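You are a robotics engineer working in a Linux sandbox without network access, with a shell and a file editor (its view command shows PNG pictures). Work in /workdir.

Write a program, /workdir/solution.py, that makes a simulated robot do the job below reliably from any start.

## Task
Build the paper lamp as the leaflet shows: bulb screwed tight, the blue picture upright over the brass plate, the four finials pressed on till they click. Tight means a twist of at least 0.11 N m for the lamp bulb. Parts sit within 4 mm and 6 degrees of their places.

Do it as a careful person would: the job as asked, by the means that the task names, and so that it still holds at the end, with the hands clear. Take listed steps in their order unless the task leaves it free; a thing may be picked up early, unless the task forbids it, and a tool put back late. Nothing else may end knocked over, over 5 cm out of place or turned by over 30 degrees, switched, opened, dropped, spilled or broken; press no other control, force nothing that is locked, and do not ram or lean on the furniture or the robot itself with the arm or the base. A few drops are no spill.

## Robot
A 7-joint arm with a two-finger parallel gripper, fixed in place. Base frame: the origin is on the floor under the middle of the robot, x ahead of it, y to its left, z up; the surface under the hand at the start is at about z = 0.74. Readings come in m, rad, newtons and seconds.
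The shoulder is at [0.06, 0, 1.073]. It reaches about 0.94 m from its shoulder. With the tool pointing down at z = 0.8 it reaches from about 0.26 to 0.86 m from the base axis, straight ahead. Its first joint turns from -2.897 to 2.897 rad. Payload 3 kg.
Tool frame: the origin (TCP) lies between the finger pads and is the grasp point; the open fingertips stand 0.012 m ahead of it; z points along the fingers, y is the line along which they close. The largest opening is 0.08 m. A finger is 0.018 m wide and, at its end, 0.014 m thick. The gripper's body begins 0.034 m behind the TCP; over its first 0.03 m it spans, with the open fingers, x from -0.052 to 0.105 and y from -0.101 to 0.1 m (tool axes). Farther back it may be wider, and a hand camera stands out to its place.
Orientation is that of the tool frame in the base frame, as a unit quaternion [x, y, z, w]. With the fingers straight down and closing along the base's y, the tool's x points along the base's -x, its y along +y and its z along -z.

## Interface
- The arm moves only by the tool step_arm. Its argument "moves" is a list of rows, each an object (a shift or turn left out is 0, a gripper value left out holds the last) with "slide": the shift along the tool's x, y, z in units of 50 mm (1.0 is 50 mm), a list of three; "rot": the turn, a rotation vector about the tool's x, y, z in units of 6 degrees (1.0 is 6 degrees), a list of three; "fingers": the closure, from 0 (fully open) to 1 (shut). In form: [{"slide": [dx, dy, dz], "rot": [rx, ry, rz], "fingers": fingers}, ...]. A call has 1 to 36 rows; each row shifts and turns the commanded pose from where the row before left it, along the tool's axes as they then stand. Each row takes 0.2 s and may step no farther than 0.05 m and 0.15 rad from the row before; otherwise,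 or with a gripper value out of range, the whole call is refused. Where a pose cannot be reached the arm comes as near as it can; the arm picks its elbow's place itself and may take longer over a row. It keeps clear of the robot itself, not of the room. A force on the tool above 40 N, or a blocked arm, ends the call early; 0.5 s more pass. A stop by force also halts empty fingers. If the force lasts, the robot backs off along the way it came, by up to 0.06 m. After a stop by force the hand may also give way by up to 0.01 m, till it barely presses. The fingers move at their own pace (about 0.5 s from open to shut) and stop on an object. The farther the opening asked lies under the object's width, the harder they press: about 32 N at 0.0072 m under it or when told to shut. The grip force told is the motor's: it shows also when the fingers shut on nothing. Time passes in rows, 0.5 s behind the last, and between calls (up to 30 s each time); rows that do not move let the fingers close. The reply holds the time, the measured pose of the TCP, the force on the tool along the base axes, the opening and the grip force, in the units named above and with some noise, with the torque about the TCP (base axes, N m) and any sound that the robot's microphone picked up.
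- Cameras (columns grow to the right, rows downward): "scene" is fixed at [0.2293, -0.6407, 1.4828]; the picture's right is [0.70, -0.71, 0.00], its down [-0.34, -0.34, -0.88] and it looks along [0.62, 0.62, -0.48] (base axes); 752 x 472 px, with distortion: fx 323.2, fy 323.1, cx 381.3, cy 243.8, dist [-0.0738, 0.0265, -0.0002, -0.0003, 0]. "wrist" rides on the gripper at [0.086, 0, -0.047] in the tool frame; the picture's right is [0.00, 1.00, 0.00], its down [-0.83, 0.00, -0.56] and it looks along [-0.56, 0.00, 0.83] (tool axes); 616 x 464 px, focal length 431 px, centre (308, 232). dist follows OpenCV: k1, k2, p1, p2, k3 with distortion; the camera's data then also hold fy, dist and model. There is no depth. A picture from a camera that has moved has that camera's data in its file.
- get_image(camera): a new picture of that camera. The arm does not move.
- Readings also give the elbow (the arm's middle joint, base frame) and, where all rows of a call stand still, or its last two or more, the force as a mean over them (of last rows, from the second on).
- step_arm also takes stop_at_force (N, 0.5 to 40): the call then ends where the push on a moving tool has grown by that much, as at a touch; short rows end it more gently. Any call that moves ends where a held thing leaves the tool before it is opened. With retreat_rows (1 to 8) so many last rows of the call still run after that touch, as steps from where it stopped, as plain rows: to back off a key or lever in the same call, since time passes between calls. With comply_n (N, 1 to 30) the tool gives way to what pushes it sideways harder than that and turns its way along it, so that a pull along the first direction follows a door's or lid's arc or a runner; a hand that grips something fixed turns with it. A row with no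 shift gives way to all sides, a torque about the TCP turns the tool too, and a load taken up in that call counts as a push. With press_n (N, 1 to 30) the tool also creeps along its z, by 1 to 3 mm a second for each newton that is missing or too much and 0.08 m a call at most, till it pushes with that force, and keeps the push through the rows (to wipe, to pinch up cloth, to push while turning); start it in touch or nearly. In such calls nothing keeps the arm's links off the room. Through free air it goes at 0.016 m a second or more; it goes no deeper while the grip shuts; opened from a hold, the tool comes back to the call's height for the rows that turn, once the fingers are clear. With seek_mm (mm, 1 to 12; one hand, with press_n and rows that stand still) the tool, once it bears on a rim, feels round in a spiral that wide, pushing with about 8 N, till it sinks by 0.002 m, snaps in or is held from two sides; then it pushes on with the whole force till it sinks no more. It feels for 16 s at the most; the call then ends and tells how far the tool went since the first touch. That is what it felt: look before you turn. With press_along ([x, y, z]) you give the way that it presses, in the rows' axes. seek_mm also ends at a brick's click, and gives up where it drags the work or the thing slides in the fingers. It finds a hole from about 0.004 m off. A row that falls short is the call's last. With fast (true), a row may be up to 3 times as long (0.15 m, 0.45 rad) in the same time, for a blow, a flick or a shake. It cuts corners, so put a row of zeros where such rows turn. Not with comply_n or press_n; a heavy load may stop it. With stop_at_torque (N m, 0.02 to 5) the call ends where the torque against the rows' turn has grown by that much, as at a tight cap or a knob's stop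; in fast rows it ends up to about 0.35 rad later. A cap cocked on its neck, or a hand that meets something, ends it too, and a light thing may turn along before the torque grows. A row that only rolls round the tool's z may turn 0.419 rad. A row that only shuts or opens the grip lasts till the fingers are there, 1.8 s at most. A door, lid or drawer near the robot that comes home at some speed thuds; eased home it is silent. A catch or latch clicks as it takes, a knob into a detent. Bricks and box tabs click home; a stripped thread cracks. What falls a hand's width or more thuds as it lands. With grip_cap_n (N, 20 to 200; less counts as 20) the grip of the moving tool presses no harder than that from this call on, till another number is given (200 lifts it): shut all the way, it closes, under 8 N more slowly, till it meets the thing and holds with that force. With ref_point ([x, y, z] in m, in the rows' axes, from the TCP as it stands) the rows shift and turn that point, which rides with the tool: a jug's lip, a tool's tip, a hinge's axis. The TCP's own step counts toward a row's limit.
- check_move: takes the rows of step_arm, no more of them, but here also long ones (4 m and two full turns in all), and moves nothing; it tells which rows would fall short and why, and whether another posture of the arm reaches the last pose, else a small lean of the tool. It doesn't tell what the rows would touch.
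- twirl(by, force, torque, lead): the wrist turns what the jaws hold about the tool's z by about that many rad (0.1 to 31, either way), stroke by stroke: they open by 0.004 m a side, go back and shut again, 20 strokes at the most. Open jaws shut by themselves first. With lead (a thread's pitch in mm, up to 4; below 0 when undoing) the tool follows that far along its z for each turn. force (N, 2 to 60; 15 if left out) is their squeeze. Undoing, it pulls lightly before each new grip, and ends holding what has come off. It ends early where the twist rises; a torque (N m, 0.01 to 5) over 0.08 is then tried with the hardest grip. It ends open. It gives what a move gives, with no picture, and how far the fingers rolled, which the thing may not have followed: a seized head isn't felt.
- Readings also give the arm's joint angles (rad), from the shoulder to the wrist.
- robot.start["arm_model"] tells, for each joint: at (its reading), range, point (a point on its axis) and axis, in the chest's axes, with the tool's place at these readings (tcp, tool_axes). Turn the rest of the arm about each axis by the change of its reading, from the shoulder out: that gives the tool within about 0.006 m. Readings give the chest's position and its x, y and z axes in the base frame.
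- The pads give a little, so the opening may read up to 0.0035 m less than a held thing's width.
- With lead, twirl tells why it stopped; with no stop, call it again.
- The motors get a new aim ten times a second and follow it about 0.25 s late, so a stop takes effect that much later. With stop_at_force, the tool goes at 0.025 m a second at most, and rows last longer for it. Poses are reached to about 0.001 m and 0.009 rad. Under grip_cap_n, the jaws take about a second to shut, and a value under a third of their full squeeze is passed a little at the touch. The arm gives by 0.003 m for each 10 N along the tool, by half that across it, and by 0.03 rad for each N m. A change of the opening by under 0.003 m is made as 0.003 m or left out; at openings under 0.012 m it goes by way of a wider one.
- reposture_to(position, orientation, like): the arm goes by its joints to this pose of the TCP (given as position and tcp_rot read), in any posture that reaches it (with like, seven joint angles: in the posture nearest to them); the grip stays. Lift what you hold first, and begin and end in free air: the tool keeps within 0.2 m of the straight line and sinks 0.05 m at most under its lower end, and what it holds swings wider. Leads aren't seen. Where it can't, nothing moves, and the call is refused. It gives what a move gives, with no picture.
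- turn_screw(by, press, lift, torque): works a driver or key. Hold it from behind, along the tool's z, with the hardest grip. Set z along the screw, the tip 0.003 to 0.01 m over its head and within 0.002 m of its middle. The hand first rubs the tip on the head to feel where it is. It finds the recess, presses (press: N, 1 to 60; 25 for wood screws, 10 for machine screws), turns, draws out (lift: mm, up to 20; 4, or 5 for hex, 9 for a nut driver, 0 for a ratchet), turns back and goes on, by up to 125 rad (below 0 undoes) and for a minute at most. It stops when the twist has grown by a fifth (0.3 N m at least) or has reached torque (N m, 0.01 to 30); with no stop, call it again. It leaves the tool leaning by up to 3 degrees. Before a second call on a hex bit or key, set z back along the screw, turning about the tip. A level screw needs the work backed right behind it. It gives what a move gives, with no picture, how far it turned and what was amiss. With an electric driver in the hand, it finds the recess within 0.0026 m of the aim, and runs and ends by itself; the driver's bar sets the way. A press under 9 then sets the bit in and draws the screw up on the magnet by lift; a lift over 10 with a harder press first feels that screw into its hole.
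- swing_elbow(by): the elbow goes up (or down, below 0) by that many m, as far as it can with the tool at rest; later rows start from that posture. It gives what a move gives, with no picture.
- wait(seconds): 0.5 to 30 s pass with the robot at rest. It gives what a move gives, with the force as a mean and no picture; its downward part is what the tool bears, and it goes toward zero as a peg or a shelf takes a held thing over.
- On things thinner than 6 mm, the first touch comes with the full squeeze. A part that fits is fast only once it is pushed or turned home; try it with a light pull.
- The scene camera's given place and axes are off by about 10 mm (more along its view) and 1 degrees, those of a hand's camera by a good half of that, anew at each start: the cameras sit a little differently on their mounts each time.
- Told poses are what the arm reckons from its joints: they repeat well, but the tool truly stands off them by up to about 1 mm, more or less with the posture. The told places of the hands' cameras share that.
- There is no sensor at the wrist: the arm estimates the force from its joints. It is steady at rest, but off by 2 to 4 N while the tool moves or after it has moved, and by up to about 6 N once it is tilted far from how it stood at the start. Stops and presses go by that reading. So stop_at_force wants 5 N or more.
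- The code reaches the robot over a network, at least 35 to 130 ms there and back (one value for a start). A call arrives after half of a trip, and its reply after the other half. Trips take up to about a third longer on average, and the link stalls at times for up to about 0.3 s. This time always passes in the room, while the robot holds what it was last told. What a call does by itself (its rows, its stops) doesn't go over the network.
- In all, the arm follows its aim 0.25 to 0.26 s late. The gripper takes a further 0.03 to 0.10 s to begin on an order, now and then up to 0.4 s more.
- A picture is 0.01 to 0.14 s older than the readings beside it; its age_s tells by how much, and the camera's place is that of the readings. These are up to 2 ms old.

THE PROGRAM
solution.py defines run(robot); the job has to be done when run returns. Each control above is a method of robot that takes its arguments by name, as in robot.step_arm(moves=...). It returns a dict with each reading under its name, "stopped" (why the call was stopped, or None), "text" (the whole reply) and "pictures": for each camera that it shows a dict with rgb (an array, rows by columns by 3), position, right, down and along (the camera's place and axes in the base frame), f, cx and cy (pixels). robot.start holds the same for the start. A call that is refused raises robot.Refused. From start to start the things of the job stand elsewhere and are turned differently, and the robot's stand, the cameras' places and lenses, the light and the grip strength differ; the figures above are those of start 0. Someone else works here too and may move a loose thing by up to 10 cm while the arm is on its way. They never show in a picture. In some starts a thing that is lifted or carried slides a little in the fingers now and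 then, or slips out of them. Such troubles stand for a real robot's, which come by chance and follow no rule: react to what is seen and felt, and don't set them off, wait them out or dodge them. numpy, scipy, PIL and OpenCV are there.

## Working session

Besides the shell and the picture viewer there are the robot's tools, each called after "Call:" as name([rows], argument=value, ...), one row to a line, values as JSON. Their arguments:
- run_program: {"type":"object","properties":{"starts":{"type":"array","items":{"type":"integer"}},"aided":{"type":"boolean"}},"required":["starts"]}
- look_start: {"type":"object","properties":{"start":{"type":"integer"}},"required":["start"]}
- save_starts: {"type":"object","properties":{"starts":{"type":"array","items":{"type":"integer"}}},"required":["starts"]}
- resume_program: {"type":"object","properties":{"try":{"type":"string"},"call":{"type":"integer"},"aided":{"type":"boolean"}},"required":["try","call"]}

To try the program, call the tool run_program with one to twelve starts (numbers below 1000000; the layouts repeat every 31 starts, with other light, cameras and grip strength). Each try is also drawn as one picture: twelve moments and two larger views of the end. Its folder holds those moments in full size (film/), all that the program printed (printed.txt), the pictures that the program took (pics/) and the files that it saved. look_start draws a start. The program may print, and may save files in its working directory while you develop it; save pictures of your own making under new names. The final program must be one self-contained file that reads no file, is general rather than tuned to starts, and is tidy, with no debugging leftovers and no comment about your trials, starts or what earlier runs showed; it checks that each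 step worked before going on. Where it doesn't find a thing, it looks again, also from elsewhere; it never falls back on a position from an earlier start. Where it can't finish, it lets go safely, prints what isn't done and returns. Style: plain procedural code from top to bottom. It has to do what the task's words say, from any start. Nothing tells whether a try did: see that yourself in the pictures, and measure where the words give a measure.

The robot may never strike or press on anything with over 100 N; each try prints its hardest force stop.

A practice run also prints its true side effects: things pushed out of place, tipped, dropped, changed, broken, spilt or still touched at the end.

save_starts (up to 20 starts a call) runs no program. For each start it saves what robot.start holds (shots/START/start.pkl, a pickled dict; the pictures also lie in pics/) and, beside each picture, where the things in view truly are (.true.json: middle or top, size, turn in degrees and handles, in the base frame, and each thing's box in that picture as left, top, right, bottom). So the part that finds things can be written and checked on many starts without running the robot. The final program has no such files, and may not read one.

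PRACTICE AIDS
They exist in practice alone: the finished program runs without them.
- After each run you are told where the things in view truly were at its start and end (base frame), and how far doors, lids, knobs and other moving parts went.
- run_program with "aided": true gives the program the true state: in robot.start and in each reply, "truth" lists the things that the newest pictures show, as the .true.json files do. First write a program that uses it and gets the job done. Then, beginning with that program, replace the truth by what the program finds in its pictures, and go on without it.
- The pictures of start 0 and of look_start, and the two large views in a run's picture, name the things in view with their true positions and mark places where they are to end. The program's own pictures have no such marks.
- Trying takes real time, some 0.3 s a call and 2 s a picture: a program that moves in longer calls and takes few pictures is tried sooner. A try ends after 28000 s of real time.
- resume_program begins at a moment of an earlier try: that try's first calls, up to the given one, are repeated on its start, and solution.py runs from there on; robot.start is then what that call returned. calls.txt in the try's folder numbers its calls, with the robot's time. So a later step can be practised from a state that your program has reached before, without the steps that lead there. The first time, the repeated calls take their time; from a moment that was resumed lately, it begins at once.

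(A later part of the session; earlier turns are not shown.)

```bash
cd /workdir; cat src/20_move.py src/30_see.py
```

```text
# ---------------------------------------------------------------- moving

def call(control, **arguments):
    """Calls one of the robot's controls, and sees that the load is still in the hand."""
    try:
        STATE["reply"] = getattr(STATE["robot"], control)(**arguments)
    except STATE["robot"].Refused as refusal:
        raise Trouble(f"the robot refused a move ({refusal})")
    STATE["snapped"] |= "snap" in STATE["reply"]["text"]
    if STATE["load"] and opening() < 0.5 * STATE["width"]:
        name, STATE["load"], STATE["aim"] = STATE["load"][0], None, measured()
        fingers(STATE["open"])
        raise Trouble(f"the {kind_of(name)} slipped out of the fingers")
    return STATE["reply"]


def measured():
    return pose_of(Rotation.from_quat(STATE["reply"]["tcp_rot"]).as_matrix(), STATE["reply"]["position"])


def opening():
    return STATE["reply"]["grip_width"]


def slide(goal, step=0.025, **options):
    """Moves the tool in a straight line, step metres to a row. Tells whether it got there unstopped."""
    start = STATE["aim"]
    way = goal[:3, 3] - start[:3, 3]
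    swing = Rotation.from_matrix(start[:3, :3].T @ goal[:3, :3]).as_rotvec()
    count = int(max(np.linalg.norm(way) / step, np.linalg.norm(swing) / min(4 * step, 0.12))) + 1
    rows = [{"slide": (way / count / 0.05 @ (start @ turn(swing * row / count))[:3, :3]).tolist(),
             "rot": (swing / count / (6 * DEG)).tolist()} for row in range(count)]
    for first in range(0, count, 36):
        stopped = call("step_arm", moves=rows[first:first + 36], **options)["stopped"]
        if stopped:
            break
    arrived = not stopped and np.linalg.norm(measured()[:3, 3] - goal[:3, 3]) < 0.004
    STATE["aim"] = goal if arrived else measured()
    return arrived


def nudge(way, step=0.025, **options):
    return slide(shift(way) @ STATE["aim"], step, **options)


def fingers(width, **options):
    call("step_arm", moves=[{"fingers": float(np.clip(1 - width / 0.08, 0, 1))}], **options)
    return opening()


def sweep(start, end):
    return np.linspace(start, end, int(np.abs(end - start).max() / 0.04) + 3)


def sweep_gap(start, end):
    joints = sweep(start, end)
    return np.minimum(hand_gap(forward(joints)[0], opening(), load=STATE["load"]), arm_gap(joints))


def raised(joints, height):
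    """A posture with the tool raised to a height, and drawn aside if need be; None if there is no free way up."""
    pose = forward(joints[None])[0][0]
    if pose[2, 3] > height - 0.02:
        return joints
    asides = np.array([np.zeros(3)] + [size * heading(yaw) for size in (0.03, 0.07, 0.12, 0.18) for yaw in np.arange(8) * 45 * DEG])
    lines = np.array([[shift((aside + Z * (height - pose[2, 3])) * part) @ pose for part in np.linspace(0, 1, 16)] for aside in asides])
    results, errors = inverse(lines[:, -1], np.tile(joints, (len(lines), 1)), 15)
    room = np.minimum(results - ARM["limits"][:, 0], ARM["limits"][:, 1] - results).min(1)
    usable = np.flatnonzero((errors < 0.002) & (results[:, 3] > 0.75) & (room > 0.06))
    if not len(usable):
        return None
    gap = hand_gap(lines[usable].reshape(-1, 4, 4), opening(), load=STATE["load"]).reshape(len(usable), -1)
    free = gap.min(1) > np.minimum(gap[:, 0] - 0.001, 0.002)
    cost = np.linalg.norm(asides[usable], axis=1) + 10 * np.maximum(np.minimum(gap[:, 0], 0.012) - gap.min(1), 0)
    return results[usable[np.where(free, cost, np.inf).argmin()]] if free.any() else None


def route(start, end):
    """The postures over start and end, as low as may be, between which the arm can swing freely."""
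    over, best, best_gap = [start, end], None, 0.006
    for height in (0, 0.86, 0.92, 0.98, 1.04, 1.1, 1.16, 1.22):
        for index, joints in enumerate((start, end)):
            higher = raised(joints, height)
            over[index] = over[index] if higher is None else higher
        gap = sweep_gap(*over).min()
        if gap > best_gap:
            best, best_gap = list(over), gap
        if gap > 0.022:
            break
    if best is None:
        raise Trouble("no free route")
    return best


def swing_to(start, end, pose=None):
    """Goes by the joints, in halves where the tool would stray far from the straight line."""
    tools = forward(sweep(start, end))[0]
    places = tools[:, :3, 3]
    stray = np.linalg.norm(places - np.linspace(places[0], places[-1], len(places)), axis=1).max()
    if stray > 0.12 or places[:, 2].min() < min(places[0, 2], places[-1, 2]) - 0.03:
        swing_to(start, (start + end) / 2)
        return swing_to((start + end) / 2, end, pose)
    pose = tools[-1] if pose is None else pose
    stopped = call("reposture_to", position=pose[:3, 3].tolist(), like=end.tolist(),
                   orientation=Rotation.from_matrix(pose[:3, :3]).as_quat().tolist())["stopped"]
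    STATE["aim"] = measured() if stopped else pose
    if stopped and np.linalg.norm(measured()[:3, 3] - pose[:3, 3]) > 0.01:
        raise Trouble(f"the arm was stopped on its way ({stopped})")


def travel(pose, joints=None):
    """Brings the tool through free air to a pose."""
    if joints is None:
        joints = best_path([[pose]], 0, opening(), load=STATE["load"])[1][0]
    start = np.array(STATE["reply"]["joint angles"])
    leave, arrive = route(start, joints)
    rise, fall = np.diff(forward(np.array([start, leave, joints, arrive]))[0][:, :3, 3], axis=0)[::2]
    if rise.any():
        nudge(rise, 0.04)
    swing_to(np.array(STATE["reply"]["joint angles"]), arrive, shift(fall) @ pose)
    if fall.any() and not slide(pose, 0.03) and STATE["reply"]["stopped"]:
        raise Trouble("the hand met something on its way down")
# ---------------------------------------------------------------- pictures

# What each material looks like beside the table: (brightness, warmth, likeness to mahogany).
PALETTE = {"black": (0, 0, 1), "dark": (0.25, 0, 1), "steel": (0.5, -0.2, 0), "brass": (0.6, 1, 0), "wood": (1, 1, 0),
           "table": (1, 0, 0), "white": (1.6, -0.3, 0)}


def ramp(values, low, high):
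    return np.clip((values - low) / (high - low), 0, 1)


def look():
    """A new picture of the wrist camera, with its colours taken relative to the table's."""
    call("wait", seconds=0.7)
    picture = STATE["robot"].get_image(camera="wrist")["pictures"]["wrist"]
    rgb = cv2.GaussianBlur(picture["rgb"].astype(np.float32), (0, 0), 0.8)
    rgb /= CAMERA.setdefault("cast", unit(np.median(rgb[:340].reshape(-1, 3), 0)))
    red, green, blue = (rgb / np.percentile(rgb.mean(2), 65)).transpose(2, 0, 1)
    total = red + green + blue + 0.15
    dark = ramp((red - 1.6 * green + 0.6 * blue) / total, 0.02, 0.045)
    sombre = np.maximum(dark, ramp(total, 0.65, 0.45))
    return {"told": camera_pose(picture), "focal": picture["f"], "centre": np.array([picture["cx"], picture["cy"]]) - 0.5,
            "tool": camera_pose(picture) @ invert(CAMERA["mount"]), "opening": opening(), "load": STATE["load"],
            "tones": np.dstack([total / 3, 1.5 * (red - blue), sombre]), "dark": dark, "sombre": sombre,
            "wood": ramp((green - blue) / total, 0.02, 0.05) * ramp(red - blue, 0.1, 0.2) * (1 - dark),
            "brass": ramp((green - blue) / total, 0.06, 0.15) * ramp(red - blue, 0.1, 0.25),
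            "white": ramp((blue - red) / total, 0, 0.06) * ramp(total, 1.5, 3), "blue": ramp((blue - red) / total, 0.04, 0.12)}


def camera_pose(picture):
    axes = np.array([picture["right"], picture["down"], picture["along"]]).T
    return pose_of(Rotation.from_matrix(axes).as_matrix(), picture["position"])


def eye_of(view):
    return view["told"] @ CAMERA["error"]


def project(view, points):
    local = apply(invert(eye_of(view)), points)
    return view["centre"] + view["focal"] * local[..., :2] / np.maximum(local[..., 2:], 1e-3)


def sample(image, pixels):
    pixels = np.clip(pixels, -9, 9999).astype(np.float32)
    return cv2.remap(image, pixels[..., 0], pixels[..., 1], cv2.INTER_LINEAR, borderMode=cv2.BORDER_REPLICATE)


def in_picture(view, pixels, margin=4):
    return ((pixels > margin) & (pixels < np.array(view["dark"].shape[::-1]) - margin)).all(-1)


def scenery(view, things):
    """The boxes of the known things, the load and the fingers, with some things put elsewhere or (None) left out.

    Returns their poses, half sizes and colours, and for each the name of its thing and its number there.
    """
    load = {view["load"][0]: view["tool"] @ view["load"][1]} if view["load"] else {}
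    things = {name: pose for name, pose in {**WORLD, **load, **things}.items() if pose is not None and kind_of(name) in CREASES}
    parts = [boxes_of(SHAPES[kind_of(name)], pose) for name, pose in things.items()]
    parts.append(boxes_of(finger_shape(view["opening"]), view["tool"]))
    owners = [(name, index) for name in things for index in range(len(SOLIDS[kind_of(name)]))]
    colours = [PALETTE[SOLIDS[kind_of(name)][index][0]] for name, index in owners] + [PALETTE["black"]] * 4
    return np.concatenate([part[0] for part in parts]), np.concatenate([part[1] for part in parts]), np.array(colours), owners


def first_hit(view, boxes, points, own=None):
    """Follows the rays to points: how far beyond each it meets a box other than its own, and that box's colour."""
    poses, halves, colours, _ = boxes
    eye = eye_of(view)[:3, 3]
    starts = np.einsum("bji,bj->bi", poses[:, :3, :3], eye - poses[:, :3, 3])
    ways = (unit(points - eye) @ poses[:, :3, :3]).transpose(1, 0, 2) + 1e-12
    enter = ((-np.sign(ways) * halves - starts) / ways).max(2)
    leave = ((np.sign(ways) * halves - starts) / ways).min(2)
    depth = np.where((enter < leave) & (leave > 0), enter, np.inf)
    if own is not None:
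        depth[np.arange(len(points)), own] = np.inf
    beyond = depth.min(1) - np.linalg.norm(points - eye, axis=1)
    return beyond, np.where(np.isinf(beyond)[:, None], PALETTE["table"], colours[depth.argmin(1)])


def face_values(view, image, name, face, across, up):
    """An image's values on a grid over a thing's face (which looks along -y), masked where the view misses it."""
    xs, zs = np.meshgrid(across, up)
    points = apply(face, np.dstack([xs, 0 * xs, zs]))
    pixels = project(view, points)
    seen = first_hit(view, scenery(view, {name: None}), points.reshape(-1, 3))[0].reshape(xs.shape) > 0
    seen &= in_picture(view, pixels) & (unit(points - eye_of(view)[:3, 3]) @ face[:3, 1] > 0.2)
    return np.ma.array(sample(image, pixels), mask=~seen)


# ---------------------------------------------------------------- fitting a thing's outline

def creases(solids):
    """Points along the convex edges: place, stretch of edge, the normals of the two faces, and the solid's number."""
    rows = []
    for index, (_, grid) in enumerate(solids):
        faces = unit(np.cross(grid[:-1, 1:] - grid[1:, :-1], grid[1:, 1:] - grid[:-1, :-1]))
        for edges in ((grid[1:-1, :-1], grid[1:-1, 1:], faces[1:], faces[:-1]),
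                      (grid[:-1, :-1], grid[1:, :-1], np.roll(faces, 1, 1), faces)):
            for start, end, left, right in zip(*(array.reshape(-1, 3) for array in edges)):
                if np.cross(left, right) @ (end - start) > 1e-7:
                    count = int(np.linalg.norm(end - start) / 0.004) + 1
                    stretch = (end - start) / count
                    rows += [(*(start + stretch * (k + 0.5)), *stretch, *left, *right, index) for k in range(count)]
    return np.split(np.array(rows), [3, 6, 9, 12], 1)


CREASES = {kind: creases(solids) for kind, solids in SOLIDS.items() if solids[0][0] != "table"}


def outline(view, things):
    """The outline of some things where it should show: points, outward normals in the picture, contrasts, pixel lengths."""
    boxes, eye, rows = scenery(view, things), eye_of(view), []
    for name, pose in things.items():
        points, stretches, left, right, solids = CREASES[kind_of(name)]
        rays = points - apply(invert(pose), eye[:3, 3])
        rim = ((left * rays).sum(1) > 0) != ((right * rays).sum(1) > 0)
        outward = unit(np.cross(stretches[rim], rays[rim]))
        outward *= np.sign((outward * (left + right)[rim]).sum(1))[:, None]
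        rows.append(np.c_[apply(pose, points[rim]), stretches[rim] @ pose[:3, :3].T, outward @ pose[:3, :3].T,
                          solids[rim] + boxes[3].index((name, 0))])
    rows = np.vstack(rows)
    points, stretches, outward, own = np.split(rows[in_picture(view, project(view, rows[:, :3]))], [3, 6, 9], 1)
    own = own[:, 0].astype(int)
    beyond, behind = first_hit(view, boxes, points + 0.0015 * outward, own)
    contrasts = boxes[2][own] - behind
    shows = (beyond > -0.0015) & (np.linalg.norm(contrasts, axis=1) > 0.1)
    lengths = np.linalg.norm(project(view, points + stretches) - project(view, points), axis=1)
    return points[shows], unit(outward[shows] @ eye[:3, :2]), contrasts[shows], lengths[shows]


def pad_outline(view):
    """Like outline, for the black pads on the fingers: their ends, and the seams where they meet the fingers."""
    ends = [(0.009, side * (view["opening"] / 2 + y), 0.0099, 0, -1) for side in (1, -1) for y in np.linspace(0.003, 0.007, 6)]
    seams = [(0.009, side * (view["opening"] / 2 + 0.00935), z, side, 0) for side in (1, -1) for z in np.linspace(0.002, 0.006, 6)]
    rows = np.array(ends + seams)
    rows = rows[in_picture(view, project(view, apply(view["tool"], rows[:, :3])))]
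    return apply(view["tool"], rows[:, :3]), rows[:, 3:], np.tile(-X, (len(rows), 1)), np.full(len(rows), 12.0)


def find_edges(view, pixels, normals, contrasts, reach):
    """How far along its normal each pixel's edge lies, and how sure that edge is (0 to 1)."""
    steps = np.arange(-round(reach) - 1.5, round(reach) + 1.6, 0.5)
    line, aside = pixels[:, None] + steps[:, None] * normals[:, None], normals[:, None, ::-1] * (1.2, -1.2)
    tones = sum(sample(view["tones"], line + side * aside) for side in (-1, 0, 1)) / 3
    # The likeness to mahogany tells wood from shadow when far off; brightness places the edge more exactly.
    profile = (tones * unit(contrasts * (1, 1, 3 if reach > 3 else 0.1))[:, None]).sum(2)
    drop, steps, each = profile[:, :-4] - profile[:, 4:], steps[2:-2], np.arange(len(pixels))
    best = 1 + (drop * np.exp(-0.5 * (steps / reach) ** 2))[:, 1:-1].argmax(1)
    for _ in range(3):
        before, peak, after = drop[each, best - 1], drop[each, best], drop[each, best + 1]
        offsets = steps[best] + 0.25 * np.clip((before - after) / np.minimum(before - 2 * peak + after, -1e-9), -2, 2)
        best = np.clip(best + np.argmax([before, peak, after], 0) - 1, 1, len(steps) - 2)
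    return offsets, ramp(peak / (tones[each, best, 0] + 0.15), 0.03, 0.12) * (peak >= np.maximum(before, after))


def edge_rows(view, edges, spread, pivot):
    """A row for each outline point: its rates for shifts and turns of the things (6) and of the camera (6) and for a
    swelling of the outline, then the offset to its edge, the sureness, the length and the reach.

    All are in grains: a grain is a pixel far off and 0.4 mm close by, which is how well an edge can be told.
    """
    points, normals, contrasts, lengths = edges
    if not len(points):
        return np.zeros((0, 17))
    eye = eye_of(view)
    local = apply(invert(eye), points)
    grain = np.hypot(1, 0.0004 * view["focal"] / local[:, 2:])
    grains_per_metre = view["focal"] / local[:, 2:] / grain
    reach = np.clip(spread * np.median(grains_per_metre), 2.5, 40)
    offsets, sure = find_edges(view, project(view, points), normals * grain, contrasts, reach)
    seen = np.c_[normals, -(normals * local[:, :2]).sum(1) / local[:, 2]] * grains_per_metre
    pull = seen @ eye[:3, :3].T @ pivot[:3, :3]
    return np.c_[pull, np.cross(apply(invert(pivot), points), pull), -seen, -np.cross(local, seen), np.ones(len(points)),
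                 offsets, sure, lengths / grain[:, 0], np.full(len(points), reach)]


def fit(views, name, pose, freedom, spread, pivot=None, mount_freedom=(0,) * 6):
    """Draws a thing's outline onto the edges in the views, from up to spread metres off.

    freedom gives the likely shifts and turns in the pivot's axes (the thing's own, if left out), and
    mount_freedom those of the camera on its mount, for which the finger pads count too once they are
    within reach. Returns the pose, the share of the outline that was found, and the found length in grains.
    """
    pivot = pose if pivot is None else pivot
    start, error, change = pose, CAMERA["error"], np.zeros(13)
    stiffness = np.diag(np.maximum(np.r_[freedom, mount_freedom, 0.3], 1e-7) ** -2.0)
    for count in range(int(np.log2(spread / 0.001) * 1.5) + 2):
        things = with_parts(name, pose)
        rows = np.vstack([edge_rows(view, outline(view, things), spread * 0.63 ** count, pivot @ shift(change[:3])) for view in views])
        if any(mount_freedom) and spread < 0.01:
            pads = np.vstack([edge_rows(view, pad_outline(view), spread * 0.63 ** count, pivot) for view in views])
            pads[:, :6] = pads[:, 12] = 0
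            rows = np.vstack([rows] + 3 * [pads])
        rates, (offsets, sure, lengths, reach), step = rows[:, :13], rows[:, 13:].T, np.zeros(13)
        change[12] = 0
        for scale in np.geomspace(1, 0.25, 5):
            weights = sure * np.minimum(lengths, 6) / 6 / (1 + ((offsets - rates @ step) / (scale * reach)) ** 2) ** 2
            step = np.linalg.solve(rates.T @ (rates * weights[:, None]) + stiffness,
                                   rates.T @ (weights * offsets) - stiffness @ change)
        change += step
        pose = pivot @ shift(change[:3]) @ turn(change[3:6]) @ invert(pivot) @ start
        CAMERA["error"] = error @ shift(change[6:9]) @ turn(change[9:12])
    found = lengths @ (sure * ramp(np.abs(offsets - rates @ step), 2, 1))
    return pose, found / max(lengths.sum(), 1), found


# ---------------------------------------------------------------- searching the table

# How each thing rests on the table: the colour and the half sizes of its plan, the height of that plan,
# its pose over the middle of the plan, and the number of turns that look alike in the plan but not in outline.
RESTS = {
    "base": ("dark", (0.08, 0.08), 0.033, shift(Z * 0.033), [0]),
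    "frame": ("dark", (0.075, 0.075), 0.012, np.eye(4), [0, 90]),
    "post rack": ("wood", (0.0225, 0.1), 0.024, shift(Z * 0.024), [0]),
    "panel rack": ("wood", (0.0675, 0.095), 0.028, shift(Z * 0.028), [0]),
    "block": ("wood", (0.025, 0.025), 0.024, shift(Z * 0.024), [0]),
    "leaflet": ("white", (0.215, 0.02), 0, shift(-Y * 0.02) @ turn(-X * 27 * DEG), [0]),
    "finial": ("brass", (0.015, 0.008), 0.009, shift((-0.015, 0, 0.009)) @ turn(Y * QUARTER), [0, 180]),
    "bulb": ("white", (0.016, 0.016), 0.019, shift(Z * 0.019) @ turn(Y * 75 * DEG) @ shift(-Z * 0.047), range(0, 360, 30)),
}
ON_TABLE = (0.01, 0.01, 0.00005, 0, 0, 0.3)          # the freedom of a thing that may have moved
STEADY = (0.0003, 0.0003, 0.00005, 0, 0, 0.003)      # and of one that should not have


def open_ground(view, name):
    """The mask of the pixels that no known thing but the named one covers."""
    mask = np.ones(view["dark"].shape, np.float32)
    poses, halves, _, _ = scenery(view, dict.fromkeys(with_parts(name, np.eye(4))))
    for pose, half in zip(poses, halves):
        corners = apply(pose, np.array([(*corner, side) for corner in CORNERS for side in (-1, 1)]) * (half + 0.002))
        if apply(invert(eye_of(view)), corners)[:, 2].min() > 0.01:
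            cv2.fillConvexPoly(mask, cv2.convexHull(project(view, corners).round().astype(np.int32)), 0)
    return mask


def likely_places(views, name, count):
    """Matches a thing's plan with the table as seen from above; returns the best places, each as a level pose."""
    colour, half, height = RESTS[kind_of(name)][:3]
    cell = 0.002 if max(half) < 0.03 else 0.004
    xs, ys = np.meshgrid(np.arange(0.25, 1.15, cell), np.arange(-0.7, 0.9, cell), indexing="ij")
    grid, values, seen = np.dstack([xs, ys, 0 * xs + TABLE + height]), 0, 1e-6
    for view in views:
        pixels = project(view, grid)
        weight = sample(open_ground(view, name), pixels) * in_picture(view, pixels, 0)
        values, seen = values + weight * sample(view[colour], pixels), seen + weight
    plan, size = (values / seen).astype(np.float32), int(np.hypot(*half) / cell) + 7
    offsets = np.dstack(np.mgrid[-size:size + 1, -size:size + 1]) * cell
    period = 2 * np.pi if name == "leaflet" else QUARTER if half[0] == half[1] else np.pi
    yaws, scores = np.arange(0, period, min(0.4, 1.5 * cell / max(half))), []
    for yaw in yaws:
        local = offsets @ turn(Z * yaw)[:2, :2]
        outside = (np.abs(local) - half).max(2)
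        if name == "frame":
            outside = np.maximum(outside, 0.046 - np.abs(local).max(2))
        inner, outer = outside < 0, (outside > cell) & (outside < 5 * cell)
        if name == "leaflet":
            outer &= local[..., 1] < half[1]
        scores.append(cv2.filter2D(plan, -1, inner / inner.sum() - outer / outer.sum()))
    best = np.max(scores, 0)
    peaks = np.argwhere((best == ndimage.maximum_filter(best, 11)) & (best > 0.15))
    peaks = sorted(map(tuple, peaks), key=lambda peak: -best[peak])[:count]
    return [upright(xs[peak], ys[peak], TABLE, yaws[np.argmax([score[peak] for score in scores])]) for peak in peaks]


def fit_resting(views, name, place):
    """Fits a thing that rests at about this place, in each of the turns that its plan leaves open."""
    _, half, _, rest, turns = RESTS[kind_of(name)]
    spread = 0.005 + 0.08 * max(half)
    return max((fit(views, name, place @ turn(Z * angle * DEG) @ rest, ON_TABLE, spread, shift(place[:3, 3]))
                for angle in turns), key=lambda result: result[2])
```

```bash
cd /workdir; cat src/40_stock.py src/50_handle.py
```

```text
# ---------------------------------------------------------------- looking round

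def aimed(eye, target, yaw):
    """The tool pose that has the camera at eye and looking at target, with the top of the picture towards yaw."""
    along = unit(np.subtract(target, eye))
    right = unit(np.cross(along, heading(yaw)))
    return pose_of(np.c_[right, np.cross(along, right), along], eye) @ invert(CAMERA["mount"])


def look_from(tools, penalties=0):
    """Takes a picture from the best of some tool poses; the list is empty if the arm can take none of them."""
    try:
        index, joints = best_path([[tool] for tool in tools], penalties, opening(), load=STATE["load"])
    except Trouble:
        return []
    travel(tools[index], joints[0])
    return [look()]


def look_at(target, side, slope, distance):
    """Looks down at a point from about the given side (a yaw) and slope; upright hands are preferred."""
    choices = [(side + swing * DEG, slope + rise * DEG, roll * DEG)
               for swing in (0, -30, 30) for rise in (0, 12) for roll in (0, 45, -45, 80, -80, 135, -135, 180)]
    tools = [aimed(target + distance * (np.cos(up) * heading(yaw) + np.sin(up) * Z), target, yaw + roll)
             for yaw, up, roll in choices]
    return look_from(tools, np.array([abs(yaw - side) + 2 * (up - slope) + 0.6 * abs(roll) for yaw, up, roll in choices]))


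def survey(attempt):
    """Pictures of the whole table from high above, from other viewpoints at each attempt."""
    views = []
    for radius, bearing in ((0.52, 16), (0.54, -20), (0.78, -26), (0.8, -6), (0.8, 13), (0.8, 33), (0.62, 47)):
        yaw = (bearing + wrap(7 * attempt, 18)) * DEG
        views += look_from([aimed(radius * heading(yaw) + (1.3 - drop) * Z, 1.06 * radius * heading(yaw) + TABLE * Z, yaw + roll)
                            for drop in (0, 0.08) for roll in (0, -0.5, 0.5)], np.array([0, 0.3, 0.3, 1, 1.3, 1.3]))
    return views


def search(name, views):
    """Looks for a thing on the table in the views, and more closely where they leave doubt. Tells whether it was found."""
    forget(name)
    finds, places = [], likely_places(views, name, 10)
    places[1:1] = [place @ shift(way * 0.3 * max(RESTS[kind_of(name)][1])) for place in places[:1] for way in (X, -X, Y, -Y)]
    for place in places:
        pose, share, length = fit_resting(views, name, place)
        if share > 0.45 and length > 50 and gaps(*boxes_of(SHAPES[kind_of(name)], pose[None]), ("table", "unseen")).min() > -0.008:
            finds.append((share * length, pose))
            if share > 0.75 and length > 400:
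                break
    for evidence, pose in sorted(finds, key=lambda find: -find[0])[:3]:
        WORLD.update(with_parts(name, pose))
        if evidence > 250 or follow(name, look_at(pose[:3, 3], np.pi, 78 * DEG, 0.33)):
            return True
        forget(name)
    return False


def follow(name, views, spread=0.006, freedom=ON_TABLE):
    """Corrects the place of a thing that rests about where it was. Tells whether it is there."""
    if not views:
        return False
    pose, share, length = fit(views, name, WORLD[name], freedom, spread, shift(WORLD[name][:3, 3]))
    if share > 0.5 and length > 30:
        WORLD.update(with_parts(name, pose))
    return share > 0.5 and length > 30


def expect(name, views, spread=0.006):
    """Follows a thing that has to be there."""
    if not follow(name, views, spread):
        forget(name)
        raise Trouble(f"the {kind_of(name)} is not where it should be")


def calibrate(views):
    """Finds the base and, by seeing it from all round, the error of the camera's mount. Returns the new views."""
    places = likely_places(views, "base", 1)
    if not places:
        raise Trouble("the base is not to be seen")
    base = places[0] @ RESTS["base"][3]
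    sides = [(yaw_of(base) + side * QUARTER, 56 * DEG) for side in range(4)] + [(np.arctan2(base[1, 3], base[0, 3]), 88 * DEG)]
    near = [view for side, slope in sides for view in look_at(base[:3, 3], side, slope, 0.38)]
    for spread, used in ((0.025, near), (0.008, near + views)):
        base = fit(used, "base", base, (0.02, 0.02, 0.0001, 0, 0, 0.1), spread, None, (0.01,) * 3 + (0.012,) * 3)[0]
    if len(near) < 4 or min(fit([view], "base", base, (0.001,) * 3 + (0,) * 3, 0.001)[1] for view in near) < 0.45:
        CAMERA["error"] = np.eye(4)
        raise Trouble("the views of the base do not agree")
    WORLD["base"] = base
    return near


def colour_share(views, colour, name, face, across, up):
    """How much of a patch on a face has a colour; nan if the views do not show it."""
    values = np.ma.concatenate([face_values(view, view[colour], name, face, across, up) for view in views])
    return values.mean() if values.count() > 0.4 * len(across) * len(up) else np.nan


def stripes(view, name, face):
    """How strongly a post's face is striped lengthwise, from -1 to 1; 0 if the view does not show it."""
    rows = np.ma.compress_rows(face_values(view, view["tones"][..., 0].copy(), name, face,
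                                           np.linspace(-0.0055, 0.0055, 12), np.linspace(0.04, 0.15, 50)))
    return np.clip((np.ptp(rows.mean(0)) / rows.mean() - 0.4) / 0.2, -1, 1) if len(rows) > 15 else 0


def turn_to_match(name, signs, pattern):
    """Turns a square thing by quarters so that the signs seen on its sides (-1 to 1) match a pattern."""
    scores = np.array([np.roll(pattern, count) @ np.nan_to_num(np.clip(signs, -1, 1)) for count in range(4)])
    WORLD[name] = WORLD[name] @ turn(Z * scores.argmax() * QUARTER)
    return np.diff(np.sort(scores))[-1] > 1.5


def faces_of(name, half):
    return [WORLD[name] @ turn(Z * side * QUARTER) @ shift(-Y * half) for side in range(4)]


def find_plate(views):
    for side in range(4):
        shares = np.array([colour_share(views, "sombre", "base", face, np.linspace(-0.025, 0.025, 20), np.linspace(-0.02, -0.01, 5))
                           for face in faces_of("base", 0.08)])
        if turn_to_match("base", (0.6 - shares) / 0.2, (1, -1, -1, -1)):
            return
        views = views + look_at(WORLD["base"][:3, 3], yaw_of(WORLD["base"]) + (side - 1.3) * QUARTER, 45 * DEG, 0.3)
    raise Trouble("the brass plate is not to be seen")


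def find_grooves():
    """Turns each post so that its two grooved faces are where they are seen."""
    views, rack = [], WORLD["post rack"]
    near, signs = yaw_of(rack) + np.pi * (rack[:3, 0] @ rack[:3, 3] > 0), np.zeros((4, 4))
    for side, distance in ((45, 0.3), (-45, 0.3), (35, 0.24), (-35, 0.24), (135, 0.3), (-135, 0.3)):
        for view in look_at(apply(rack, Z * 0.09), near + side * DEG, 45 * DEG, distance):
            if follow("post rack", [view]):
                views.append(view)
                signs += [[stripes(view, name, face) for face in faces_of(name, 0.01)] for name in POSTS]
        if len(views) > 1 and follow("post rack", views) and all([turn_to_match(name, sign, (-1, 1, 1, -1))
                                                                  for name, sign in zip(POSTS, signs)]):
            return
    raise Trouble("the grooves of the posts are not to be made out")


def find_picture():
    """Turns the panels' faces to the robot, as they stand in their rack, and finds the blue one."""
    rack, views = WORLD["panel rack"], []
    WORLD.update(with_parts("panel rack", rack @ turn(Z * np.pi * (rack[:3, 1] @ rack[:3, 3] < 0))))
    for side, slope in ((-90, 50), (-60, 65), (90, 60)):
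        views += look_at(apply(rack, Z * 0.09), yaw_of(WORLD["panel rack"]) + side * DEG, slope * DEG, 0.34)
        shares = np.nan_to_num([np.fmax(*(colour_share(views, "blue", name, face, np.linspace(-0.04, 0.04, 12), np.linspace(0.1, 0.14, 8))
                                          for face in faces_of(name, 0)[::2])) for name in PANELS]) if views else np.zeros(4)
        if np.diff(np.sort(shares))[-1] > 0.3:
            STATE["picture"] = PANELS[shares.argmax()]
            return
    raise Trouble("the blue picture is not to be seen")


def ground_covered():
    """The outline round all that stands on the table, inside which there surely is table."""
    corners = [apply(WORLD[name], np.c_[CORNERS * SHAPES[name][0][1][:2], np.zeros(4)])[:, :2]
               for name in ("leaflet", "frame", "panel rack", "post rack", "block", "base")]
    return cv2.convexHull(np.vstack(corners).astype(np.float32))


def take_stock(attempt):
    """Calibrates the camera and finds everything on the table."""
    for name in [name for name in WORLD if kind_of(name) in CREASES]:
        del WORLD[name]
    WORLD["unseen"] = shift((0.83, 0, TABLE))
    fingers(0.05)
    views = survey(attempt)
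    views += calibrate(views)
    for name in ("leaflet", "frame", "panel rack", "post rack", "block", "bulb", *FINIALS):
        if not search(name, views):
            raise Trouble(f"the {kind_of(name)} is not to be seen")
        if name == "post rack":
            del WORLD["unseen"]
    STATE["ground"] = ground_covered()
    find_plate(views)
    find_grooves()
    find_picture()


def find_again(name, views):
    """Looks for a thing where it was last, and then all over the table."""
    home = WORLD[name] = HOMES[name]
    near = look_at(apply(home, SHAPES[kind_of(name)][0][0]), np.pi, 70 * DEG, 0.33)
    if not follow(name, near, 0.012) and not (kind_of(name) in RESTS and search(name, views + near)):
        forget(name)
        HOMES[name] = home
    elif name == "base":
        base = WORLD["base"] @ turn(Z * QUARTER * round((yaw_of(home) - yaw_of(WORLD["base"])) / QUARTER))
        WORLD.update(with_parts("base", base))


def look_again(attempt):
    """Finds the loose things anew, after one of them was not where it should be."""
    views = survey(attempt)
    for name in ("base", "frame", "bulb", *FINIALS):
        if name in WORLD and name not in BUILT and not follow(name, views):
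            forget(name)
    for name in ("base", *PARTS):
        if name not in WORLD and name not in BUILT:
            find_again(name, views)
    if "base" not in WORLD:
        raise Trouble("the base is not to be seen")


def sits_right(name, views):
    """Whether the views show a part in its seat of the lamp."""
    pose, share, length = fit(views, name, WORLD[name], (0.001,) * 3 + (0.005,) * 3, 0.003)
    return share > 0.5 and length > 25 and apart(pose, WORLD[name]) < 0.004


def inspect(names):
    """Looks at the lamp from side after side, till all the named parts have been seen in their seats. Returns the others."""
    for side, slope in ((180, 62), (125, 55), (235, 55), (180, 40)):
        views = look_at(apply(WORLD["base"], Z * (0.1 if len(BUILT) > 1 else 0)), side * DEG, slope * DEG, 0.36)
        if follow("base", views):
            names = [name for name in names if not sits_right(name, views)]
        if not names:
            break
    return names


# ---------------------------------------------------------------- taking and putting

# How each kind is held: the height of the grip on its axis, its width there, the room for the open
# fingers, and the turns about its axis and the pitches (degrees) that the hand may take.
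GRIPS = {
    "base": (0.0155, 0.032, 0.02, range(0, 360, 30), (0, 15, 30)),
    "bulb": (0.047, 0.038, 0.018, (0, 180), (25, 35, 45, 55, 65, 75, 85)),
    "post": (0.155, 0.02, 0.016, (0, 90, 180, 270), (0, 15, 30, 45)),
    "panel": (0.152, 0.005, 0.025, (0, 180), (0, 10, 20)),
    "frame": (0.052, 0.014, 0.026, (0, 180), (0, 15, 30)),
    "finial": (0.013, 0.018, 0.016, (0, 180), (0, 15, 45, 60, 75, 90, 105)),
}
# How far each kind goes down from its first touch of the lamp to its seat.
DEPTHS = {"bulb": 0.011, "post": 0.016, "panel": 0.16, "frame": 0.023, "finial": 0.011}
HOVER = 0.032     # how high over that first touch the load is brought before it is lowered
LOOSE = 0.002     # how high a finial stays on its peg until it is pressed
# Where the load feels for its way in, from the place where that should be.
TAPS = [size * heading(yaw * DEG) for size, yaws in ((0, [0]), (0.002, [90, 270, 0, 180]), (0, [0]),
                                                     (0.003, [45, 225, 135, 315]), (0.004, [90, 270, 0, 180])) for yaw in yaws]
# For things that lie: the height of their middle on the axis, how far from it the middle of their length is, and that length.
LYING = {"finial": (0.015, 0.002, 0.0335), "bulb": (0.047, -0.014, 0.065)}


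def on_table(name, pose):
    return kind_of(name) in RESTS and pose[2, 3] < TABLE + 0.05


def open_width(name):
    return sum(GRIPS[kind_of(name)][1:3])


def clear_of_table(name, grip, width):
    """A grip, raised as far as the tips of the open fingers need."""
    tool = WORLD[name] @ grip
    lowest = apply(tool, np.c_[CORNERS * (0.009, width / 2 + 0.014), np.full(4, 0.012)])[:, 2].min()
    return invert(WORLD[name]) @ shift(Z * max(TABLE + 0.002 - lowest, 0)) @ tool


def grips_for(name):
    """The tool poses, in a part's own axes, by which it can be taken and set in its seat."""
    height, _, _, spins, pitches = GRIPS[kind_of(name)]
    pitches = np.unique([pitches, np.negative(pitches)]) * DEG
    heights = np.maximum(height, 0.0035 + 0.012 * np.abs(np.cos(pitches)) + 0.009 * np.abs(np.sin(pitches)))
    if kind_of(name) == "finial" and WORLD[name][2, 2] > 0.9:
        spins, heights = range(0, 360, 45), heights + 0.001
    grips = [from_above(Z * height, spin * DEG, pitch) for spin in spins for pitch, height in zip(pitches, heights)]
    return [clear_of_table(name, grip, open_width(name)) for grip in grips if (WORLD[name] @ grip)[2, 2] < -0.3]


def middle_of(name):
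    """A level pose in the middle of a lying finial or of the bulb's globe, heading along its axis."""
    pose = WORLD[name]
    return upright(*apply(pose, Z * LYING[kind_of(name)][0]), np.arctan2(pose[1, 2], pose[0, 2]))


def shifting_grips(name):
    """The ways to hold a lying finial or bulb if it only has to be moved: across it or end to end, each with its opening."""
    _, ahead, length = LYING[kind_of(name)]
    ways = ((0, (0, 25, -25, 180, 155, -155), open_width(name)), (ahead, (90, -90), min(length + GRIPS[kind_of(name)][2], 0.08)))
    return [([clear_of_table(name, invert(WORLD[name]) @ middle_of(name) @ from_above(X * along, yaw * DEG, pitch * DEG), width)
              for yaw in yaws for pitch in (0, 20, -20, 40, -40)], width) for along, yaws, width in ways]


def take_path(tool):
    return [tool @ shift(-Z * 0.07), tool @ shift(-Z * 0.035), tool, shift(Z * 0.04) @ tool]


def put_path(tool, depth):
    return [shift(Z * (depth + HOVER)) @ tool, shift(Z * depth / 2) @ tool, tool, tool @ shift(-Z * 0.03), tool @ shift(-Z * 0.06)]


def leaning(tools):
    return np.arccos(np.clip([-tool[2, 2] for tool in tools], -1, 1))


def rate_takes(tools, width, skip):
    joints, cost = rate_paths([take_path(tool) for tool in tools], width, skip)
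    return joints, cost + leaning(tools)


def rate_puts(tools, width, depth, skip):
    joints, cost = rate_paths([put_path(tool, depth) for tool in tools], width, skip)
    return joints, cost + 0.5 * leaning(tools)


def best_transfer(name, grips, width, goals, depth, penalties=0, skip=()):
    """The best way to bring a thing to one of some goals: its cost, the grip, the joints before it and the goal's index."""
    joints, take_cost = rate_takes([WORLD[name] @ grip for grip in grips], width, (name, *skip))
    cost = np.full((len(grips), len(goals)), np.inf)
    for index in np.flatnonzero(np.isfinite(take_cost)):
        there, put_cost = rate_puts([goal @ grips[index] for goal in goals], width, depth, (name, *skip))
        cost[index] = take_cost[index] + put_cost + 0.1 * np.abs(there[:, 0] - joints[index, -1]).max(1) + penalties
    index, goal = np.unravel_index(cost.argmin(), cost.shape)
    return cost[index, goal], grips[index], joints[index, 0], goal


def take(name, grip, width, joints):
    """Goes to a thing, looks whether it is still there, grips it and lifts it."""
    planned = WORLD[name]
    fingers(width)
    travel(planned @ grip @ shift(-Z * 0.07), joints)
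    if on_table(name, planned):
        expect(name, [look()])
    elif kind_of(name) != "panel":
        follow(name, [look()], 0.003, STEADY)
    if apart(planned, WORLD[name]) > 0.006 or angle_between(planned, WORLD[name]) > 12 * DEG:
        raise Trouble(f"the {kind_of(name)} has moved")
    tool = WORLD[name] @ grip
    slide(tool @ shift(-Z * 0.035))
    arrived = slide(tool, 0.005, stop_at_force=10)
    if not arrived or abs(fingers(0) + 0.001 + GRIPS[kind_of(name)][2] - width) > 0.0035:
        fingers(width)
        slide(tool @ shift(-Z * 0.07))
        raise Trouble(f"the fingers did not get hold of the {kind_of(name)}")
    held = invert(measured()) @ WORLD[name]
    held[1, 3] = invert(grip)[1, 3]
    STATE.update(load=(name, pose_of(invert(grip)[:3, :3], held[:3, 3])), width=opening(), open=width)
    forget(name)
    nudge(Z * 0.04, 0.01)


def check_load(view):
    """Corrects the pose of an upright load, which may have swung between the pads, or slid down as it hangs or hung."""
    name, held = STATE["load"]
    tool, pose = view["tool"], view["tool"] @ held
    level = upright(*tool[:3, 3], np.arctan2(-tool[0, 1], tool[1, 1]))
    # A post is seen too nearly end on to tell its height; touch tells that.
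    play = 0 if kind_of(name) == "post" else 0.001
    downs = {"post": [], "bulb": [-Z, -pose[:3, :3] @ HOMES[name][2, :3]]}.get(kind_of(name), [-Z])
    slides = [0 * Z] + [size * down for down in downs for size in (0.003, 0.006, 0.009, 0.012)]
    fits = [fit([view], name, shift(way) @ pose, (play / 2, 0.0003, play, 0.002, 0.0005, 0.0005), 0.004, level) for way in slides]
    fits.append(fit([view], name, pose, (0.001, 0.0003, 3 * play, 0.002, 0.03, 0.0005), 0.012, level))
    doubts = [5 * np.linalg.norm(way) for way in slides] + [0.15]
    pose, share, _ = fits[np.argmax([share - doubt for (_, share, _), doubt in zip(fits, doubts)])]
    if share > 0.5:
        STATE["load"] = view["load"] = name, invert(tool) @ pose


def tool_for(pose):
    return pose @ invert(STATE["load"][1])


def height_over(goal):
    return measured()[2, 3] - tool_for(goal)[2, 3]


def hover_over(goal, depth):
    joints = best_path([put_path(tool_for(goal), depth)], 0, opening())[1][0]
    travel(tool_for(shift(Z * (depth + HOVER)) @ goal), joints)


def enter(goal, depth, floor):
    """Taps round the rim of a seat till the load goes in, down to floor over its goal at the most. Tells whether it did."""
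    rim = depth + 0.008
    for aside in TAPS:
        target = goal @ shift(aside)
        slide(tool_for(shift(Z * (rim + 0.008)) @ target), 0.005, stop_at_force=8)
        for _ in range(3):
            miss = (target - measured() @ STATE["load"][1])[:3, 3]
            nudge(miss * (0.7, 0.7, 0) - Z * 0.002, 0.003)
        if nudge(Z * (floor - height_over(goal)), 0.001, stop_at_force=5) or height_over(goal) < depth - min(depth / 7, 0.006):
            return True
        rim = height_over(goal) + 0.002
        nudge(Z * 0.008, 0.004)
    return False


def lower(goal):
    """Lowers the load till it bears on something, a little more firmly if that is too early. Returns how high it stays."""
    for force in (6, 9, 13):
        if height_over(goal) < 0.02 or nudge(Z * (0.012 - height_over(goal)), 0.004, stop_at_force=force):
            nudge(-Z * (height_over(goal) + 0.008), 0.001, stop_at_force=force)
        if height_over(goal) < 0.0025:
            break
    return height_over(goal)


def insert(goal, depth):
    """Feels the load into a seat, or lifts it clear again. Tells whether it is in."""
    if enter(goal, depth, max(depth - 0.012, 0.001)) and -0.007 < lower(goal) < min(0.75 * depth, 0.016):
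        return True
    nudge(Z * (depth + HOVER - height_over(goal)), 0.005, stop_at_force=15)
    return False


def press_on():
    """Presses the finial in the hand down till it clicks. Tells whether it did."""
    for force in (20, 30):
        if not STATE["snapped"]:
            call("step_arm", moves=[{}] * 10, press_n=force, press_along=(-STATE["aim"][2, :3]).tolist())
            STATE["aim"] = measured()
    return STATE["snapped"] or not nudge(Z * 0.02, 0.001, stop_at_force=6)


def let_go(pose):
    """Opens the fingers and draws them back, leaving the load at a pose."""
    name, STATE["load"] = STATE["load"][0], None
    WORLD.update(with_parts(name, pose))
    fingers(STATE["open"])
    slide(STATE["aim"] @ shift(-Z * 0.06), 0.015)


def put_down(goal):
    """Sets the load on the table, and sees where it comes to rest."""
    name = STATE["load"][0]
    hover_over(goal, 0)
    lower(goal)
    let_go(goal)
    expect(name, look_at(goal[:3, 3], np.pi, 75 * DEG, 0.36) if name in ("base", "frame") else [look()], 0.012)


def sight_seat(seat):
    """Brings the load over a seat of the lamp, and looks at both."""
    kind = kind_of(STATE["load"][0])
    hover_over(WORLD["base"] @ seat, DEPTHS[kind])
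    view = look()
    check_load(view)
    if kind == "finial":
        follow("base", [view], 0.004, STEADY)
    elif kind != "frame":       # the frame hides the lamp from the camera
        expect("base", [view])


def park(seat):
    """Leaves the finial in the hand loose on a peg, to be taken again from above."""
    sight_seat(seat)
    goal = shift(Z * LOOSE) @ WORLD["base"] @ seat
    if not enter(goal, DEPTHS["finial"] - LOOSE, 0.0015):
        raise Trouble("the finial does not go onto its peg")
    let_go(goal)


def put_back():
    """Returns the load to where it was taken from."""
    name = STATE["load"][0]
    home = HOMES[name]
    if on_table(name, home):
        put_down(home)
    elif kind_of(name) == "finial":
        park(invert(WORLD["base"]) @ shift(-Z * LOOSE) @ home)
    else:
        depth = 0.016 if kind_of(name) == "post" else 0.022
        hover_over(home, depth)
        check_load(look())
        if not insert(home, depth):
            raise Trouble(f"the {kind_of(name)} does not go back into its rack")
        let_go(home)


def put_in(seat):
    """Sets the load in a seat of the lamp, and sees that it stays there."""
    name, STATE["snapped"] = STATE["load"][0], False
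    kind = kind_of(name)
    for _ in range(2):
        sight_seat(seat)
        if insert(WORLD["base"] @ seat, DEPTHS[kind]) and (kind != "finial" or press_on()):
            break
    else:
        raise Trouble(f"the {kind} does not go into its seat")
    BUILT[name] = seat
    let_go(WORLD["base"] @ seat)
    if inspect([name]):
        del BUILT[name]
        forget(name)
        raise Trouble(f"the {kind} is not in its seat")
```

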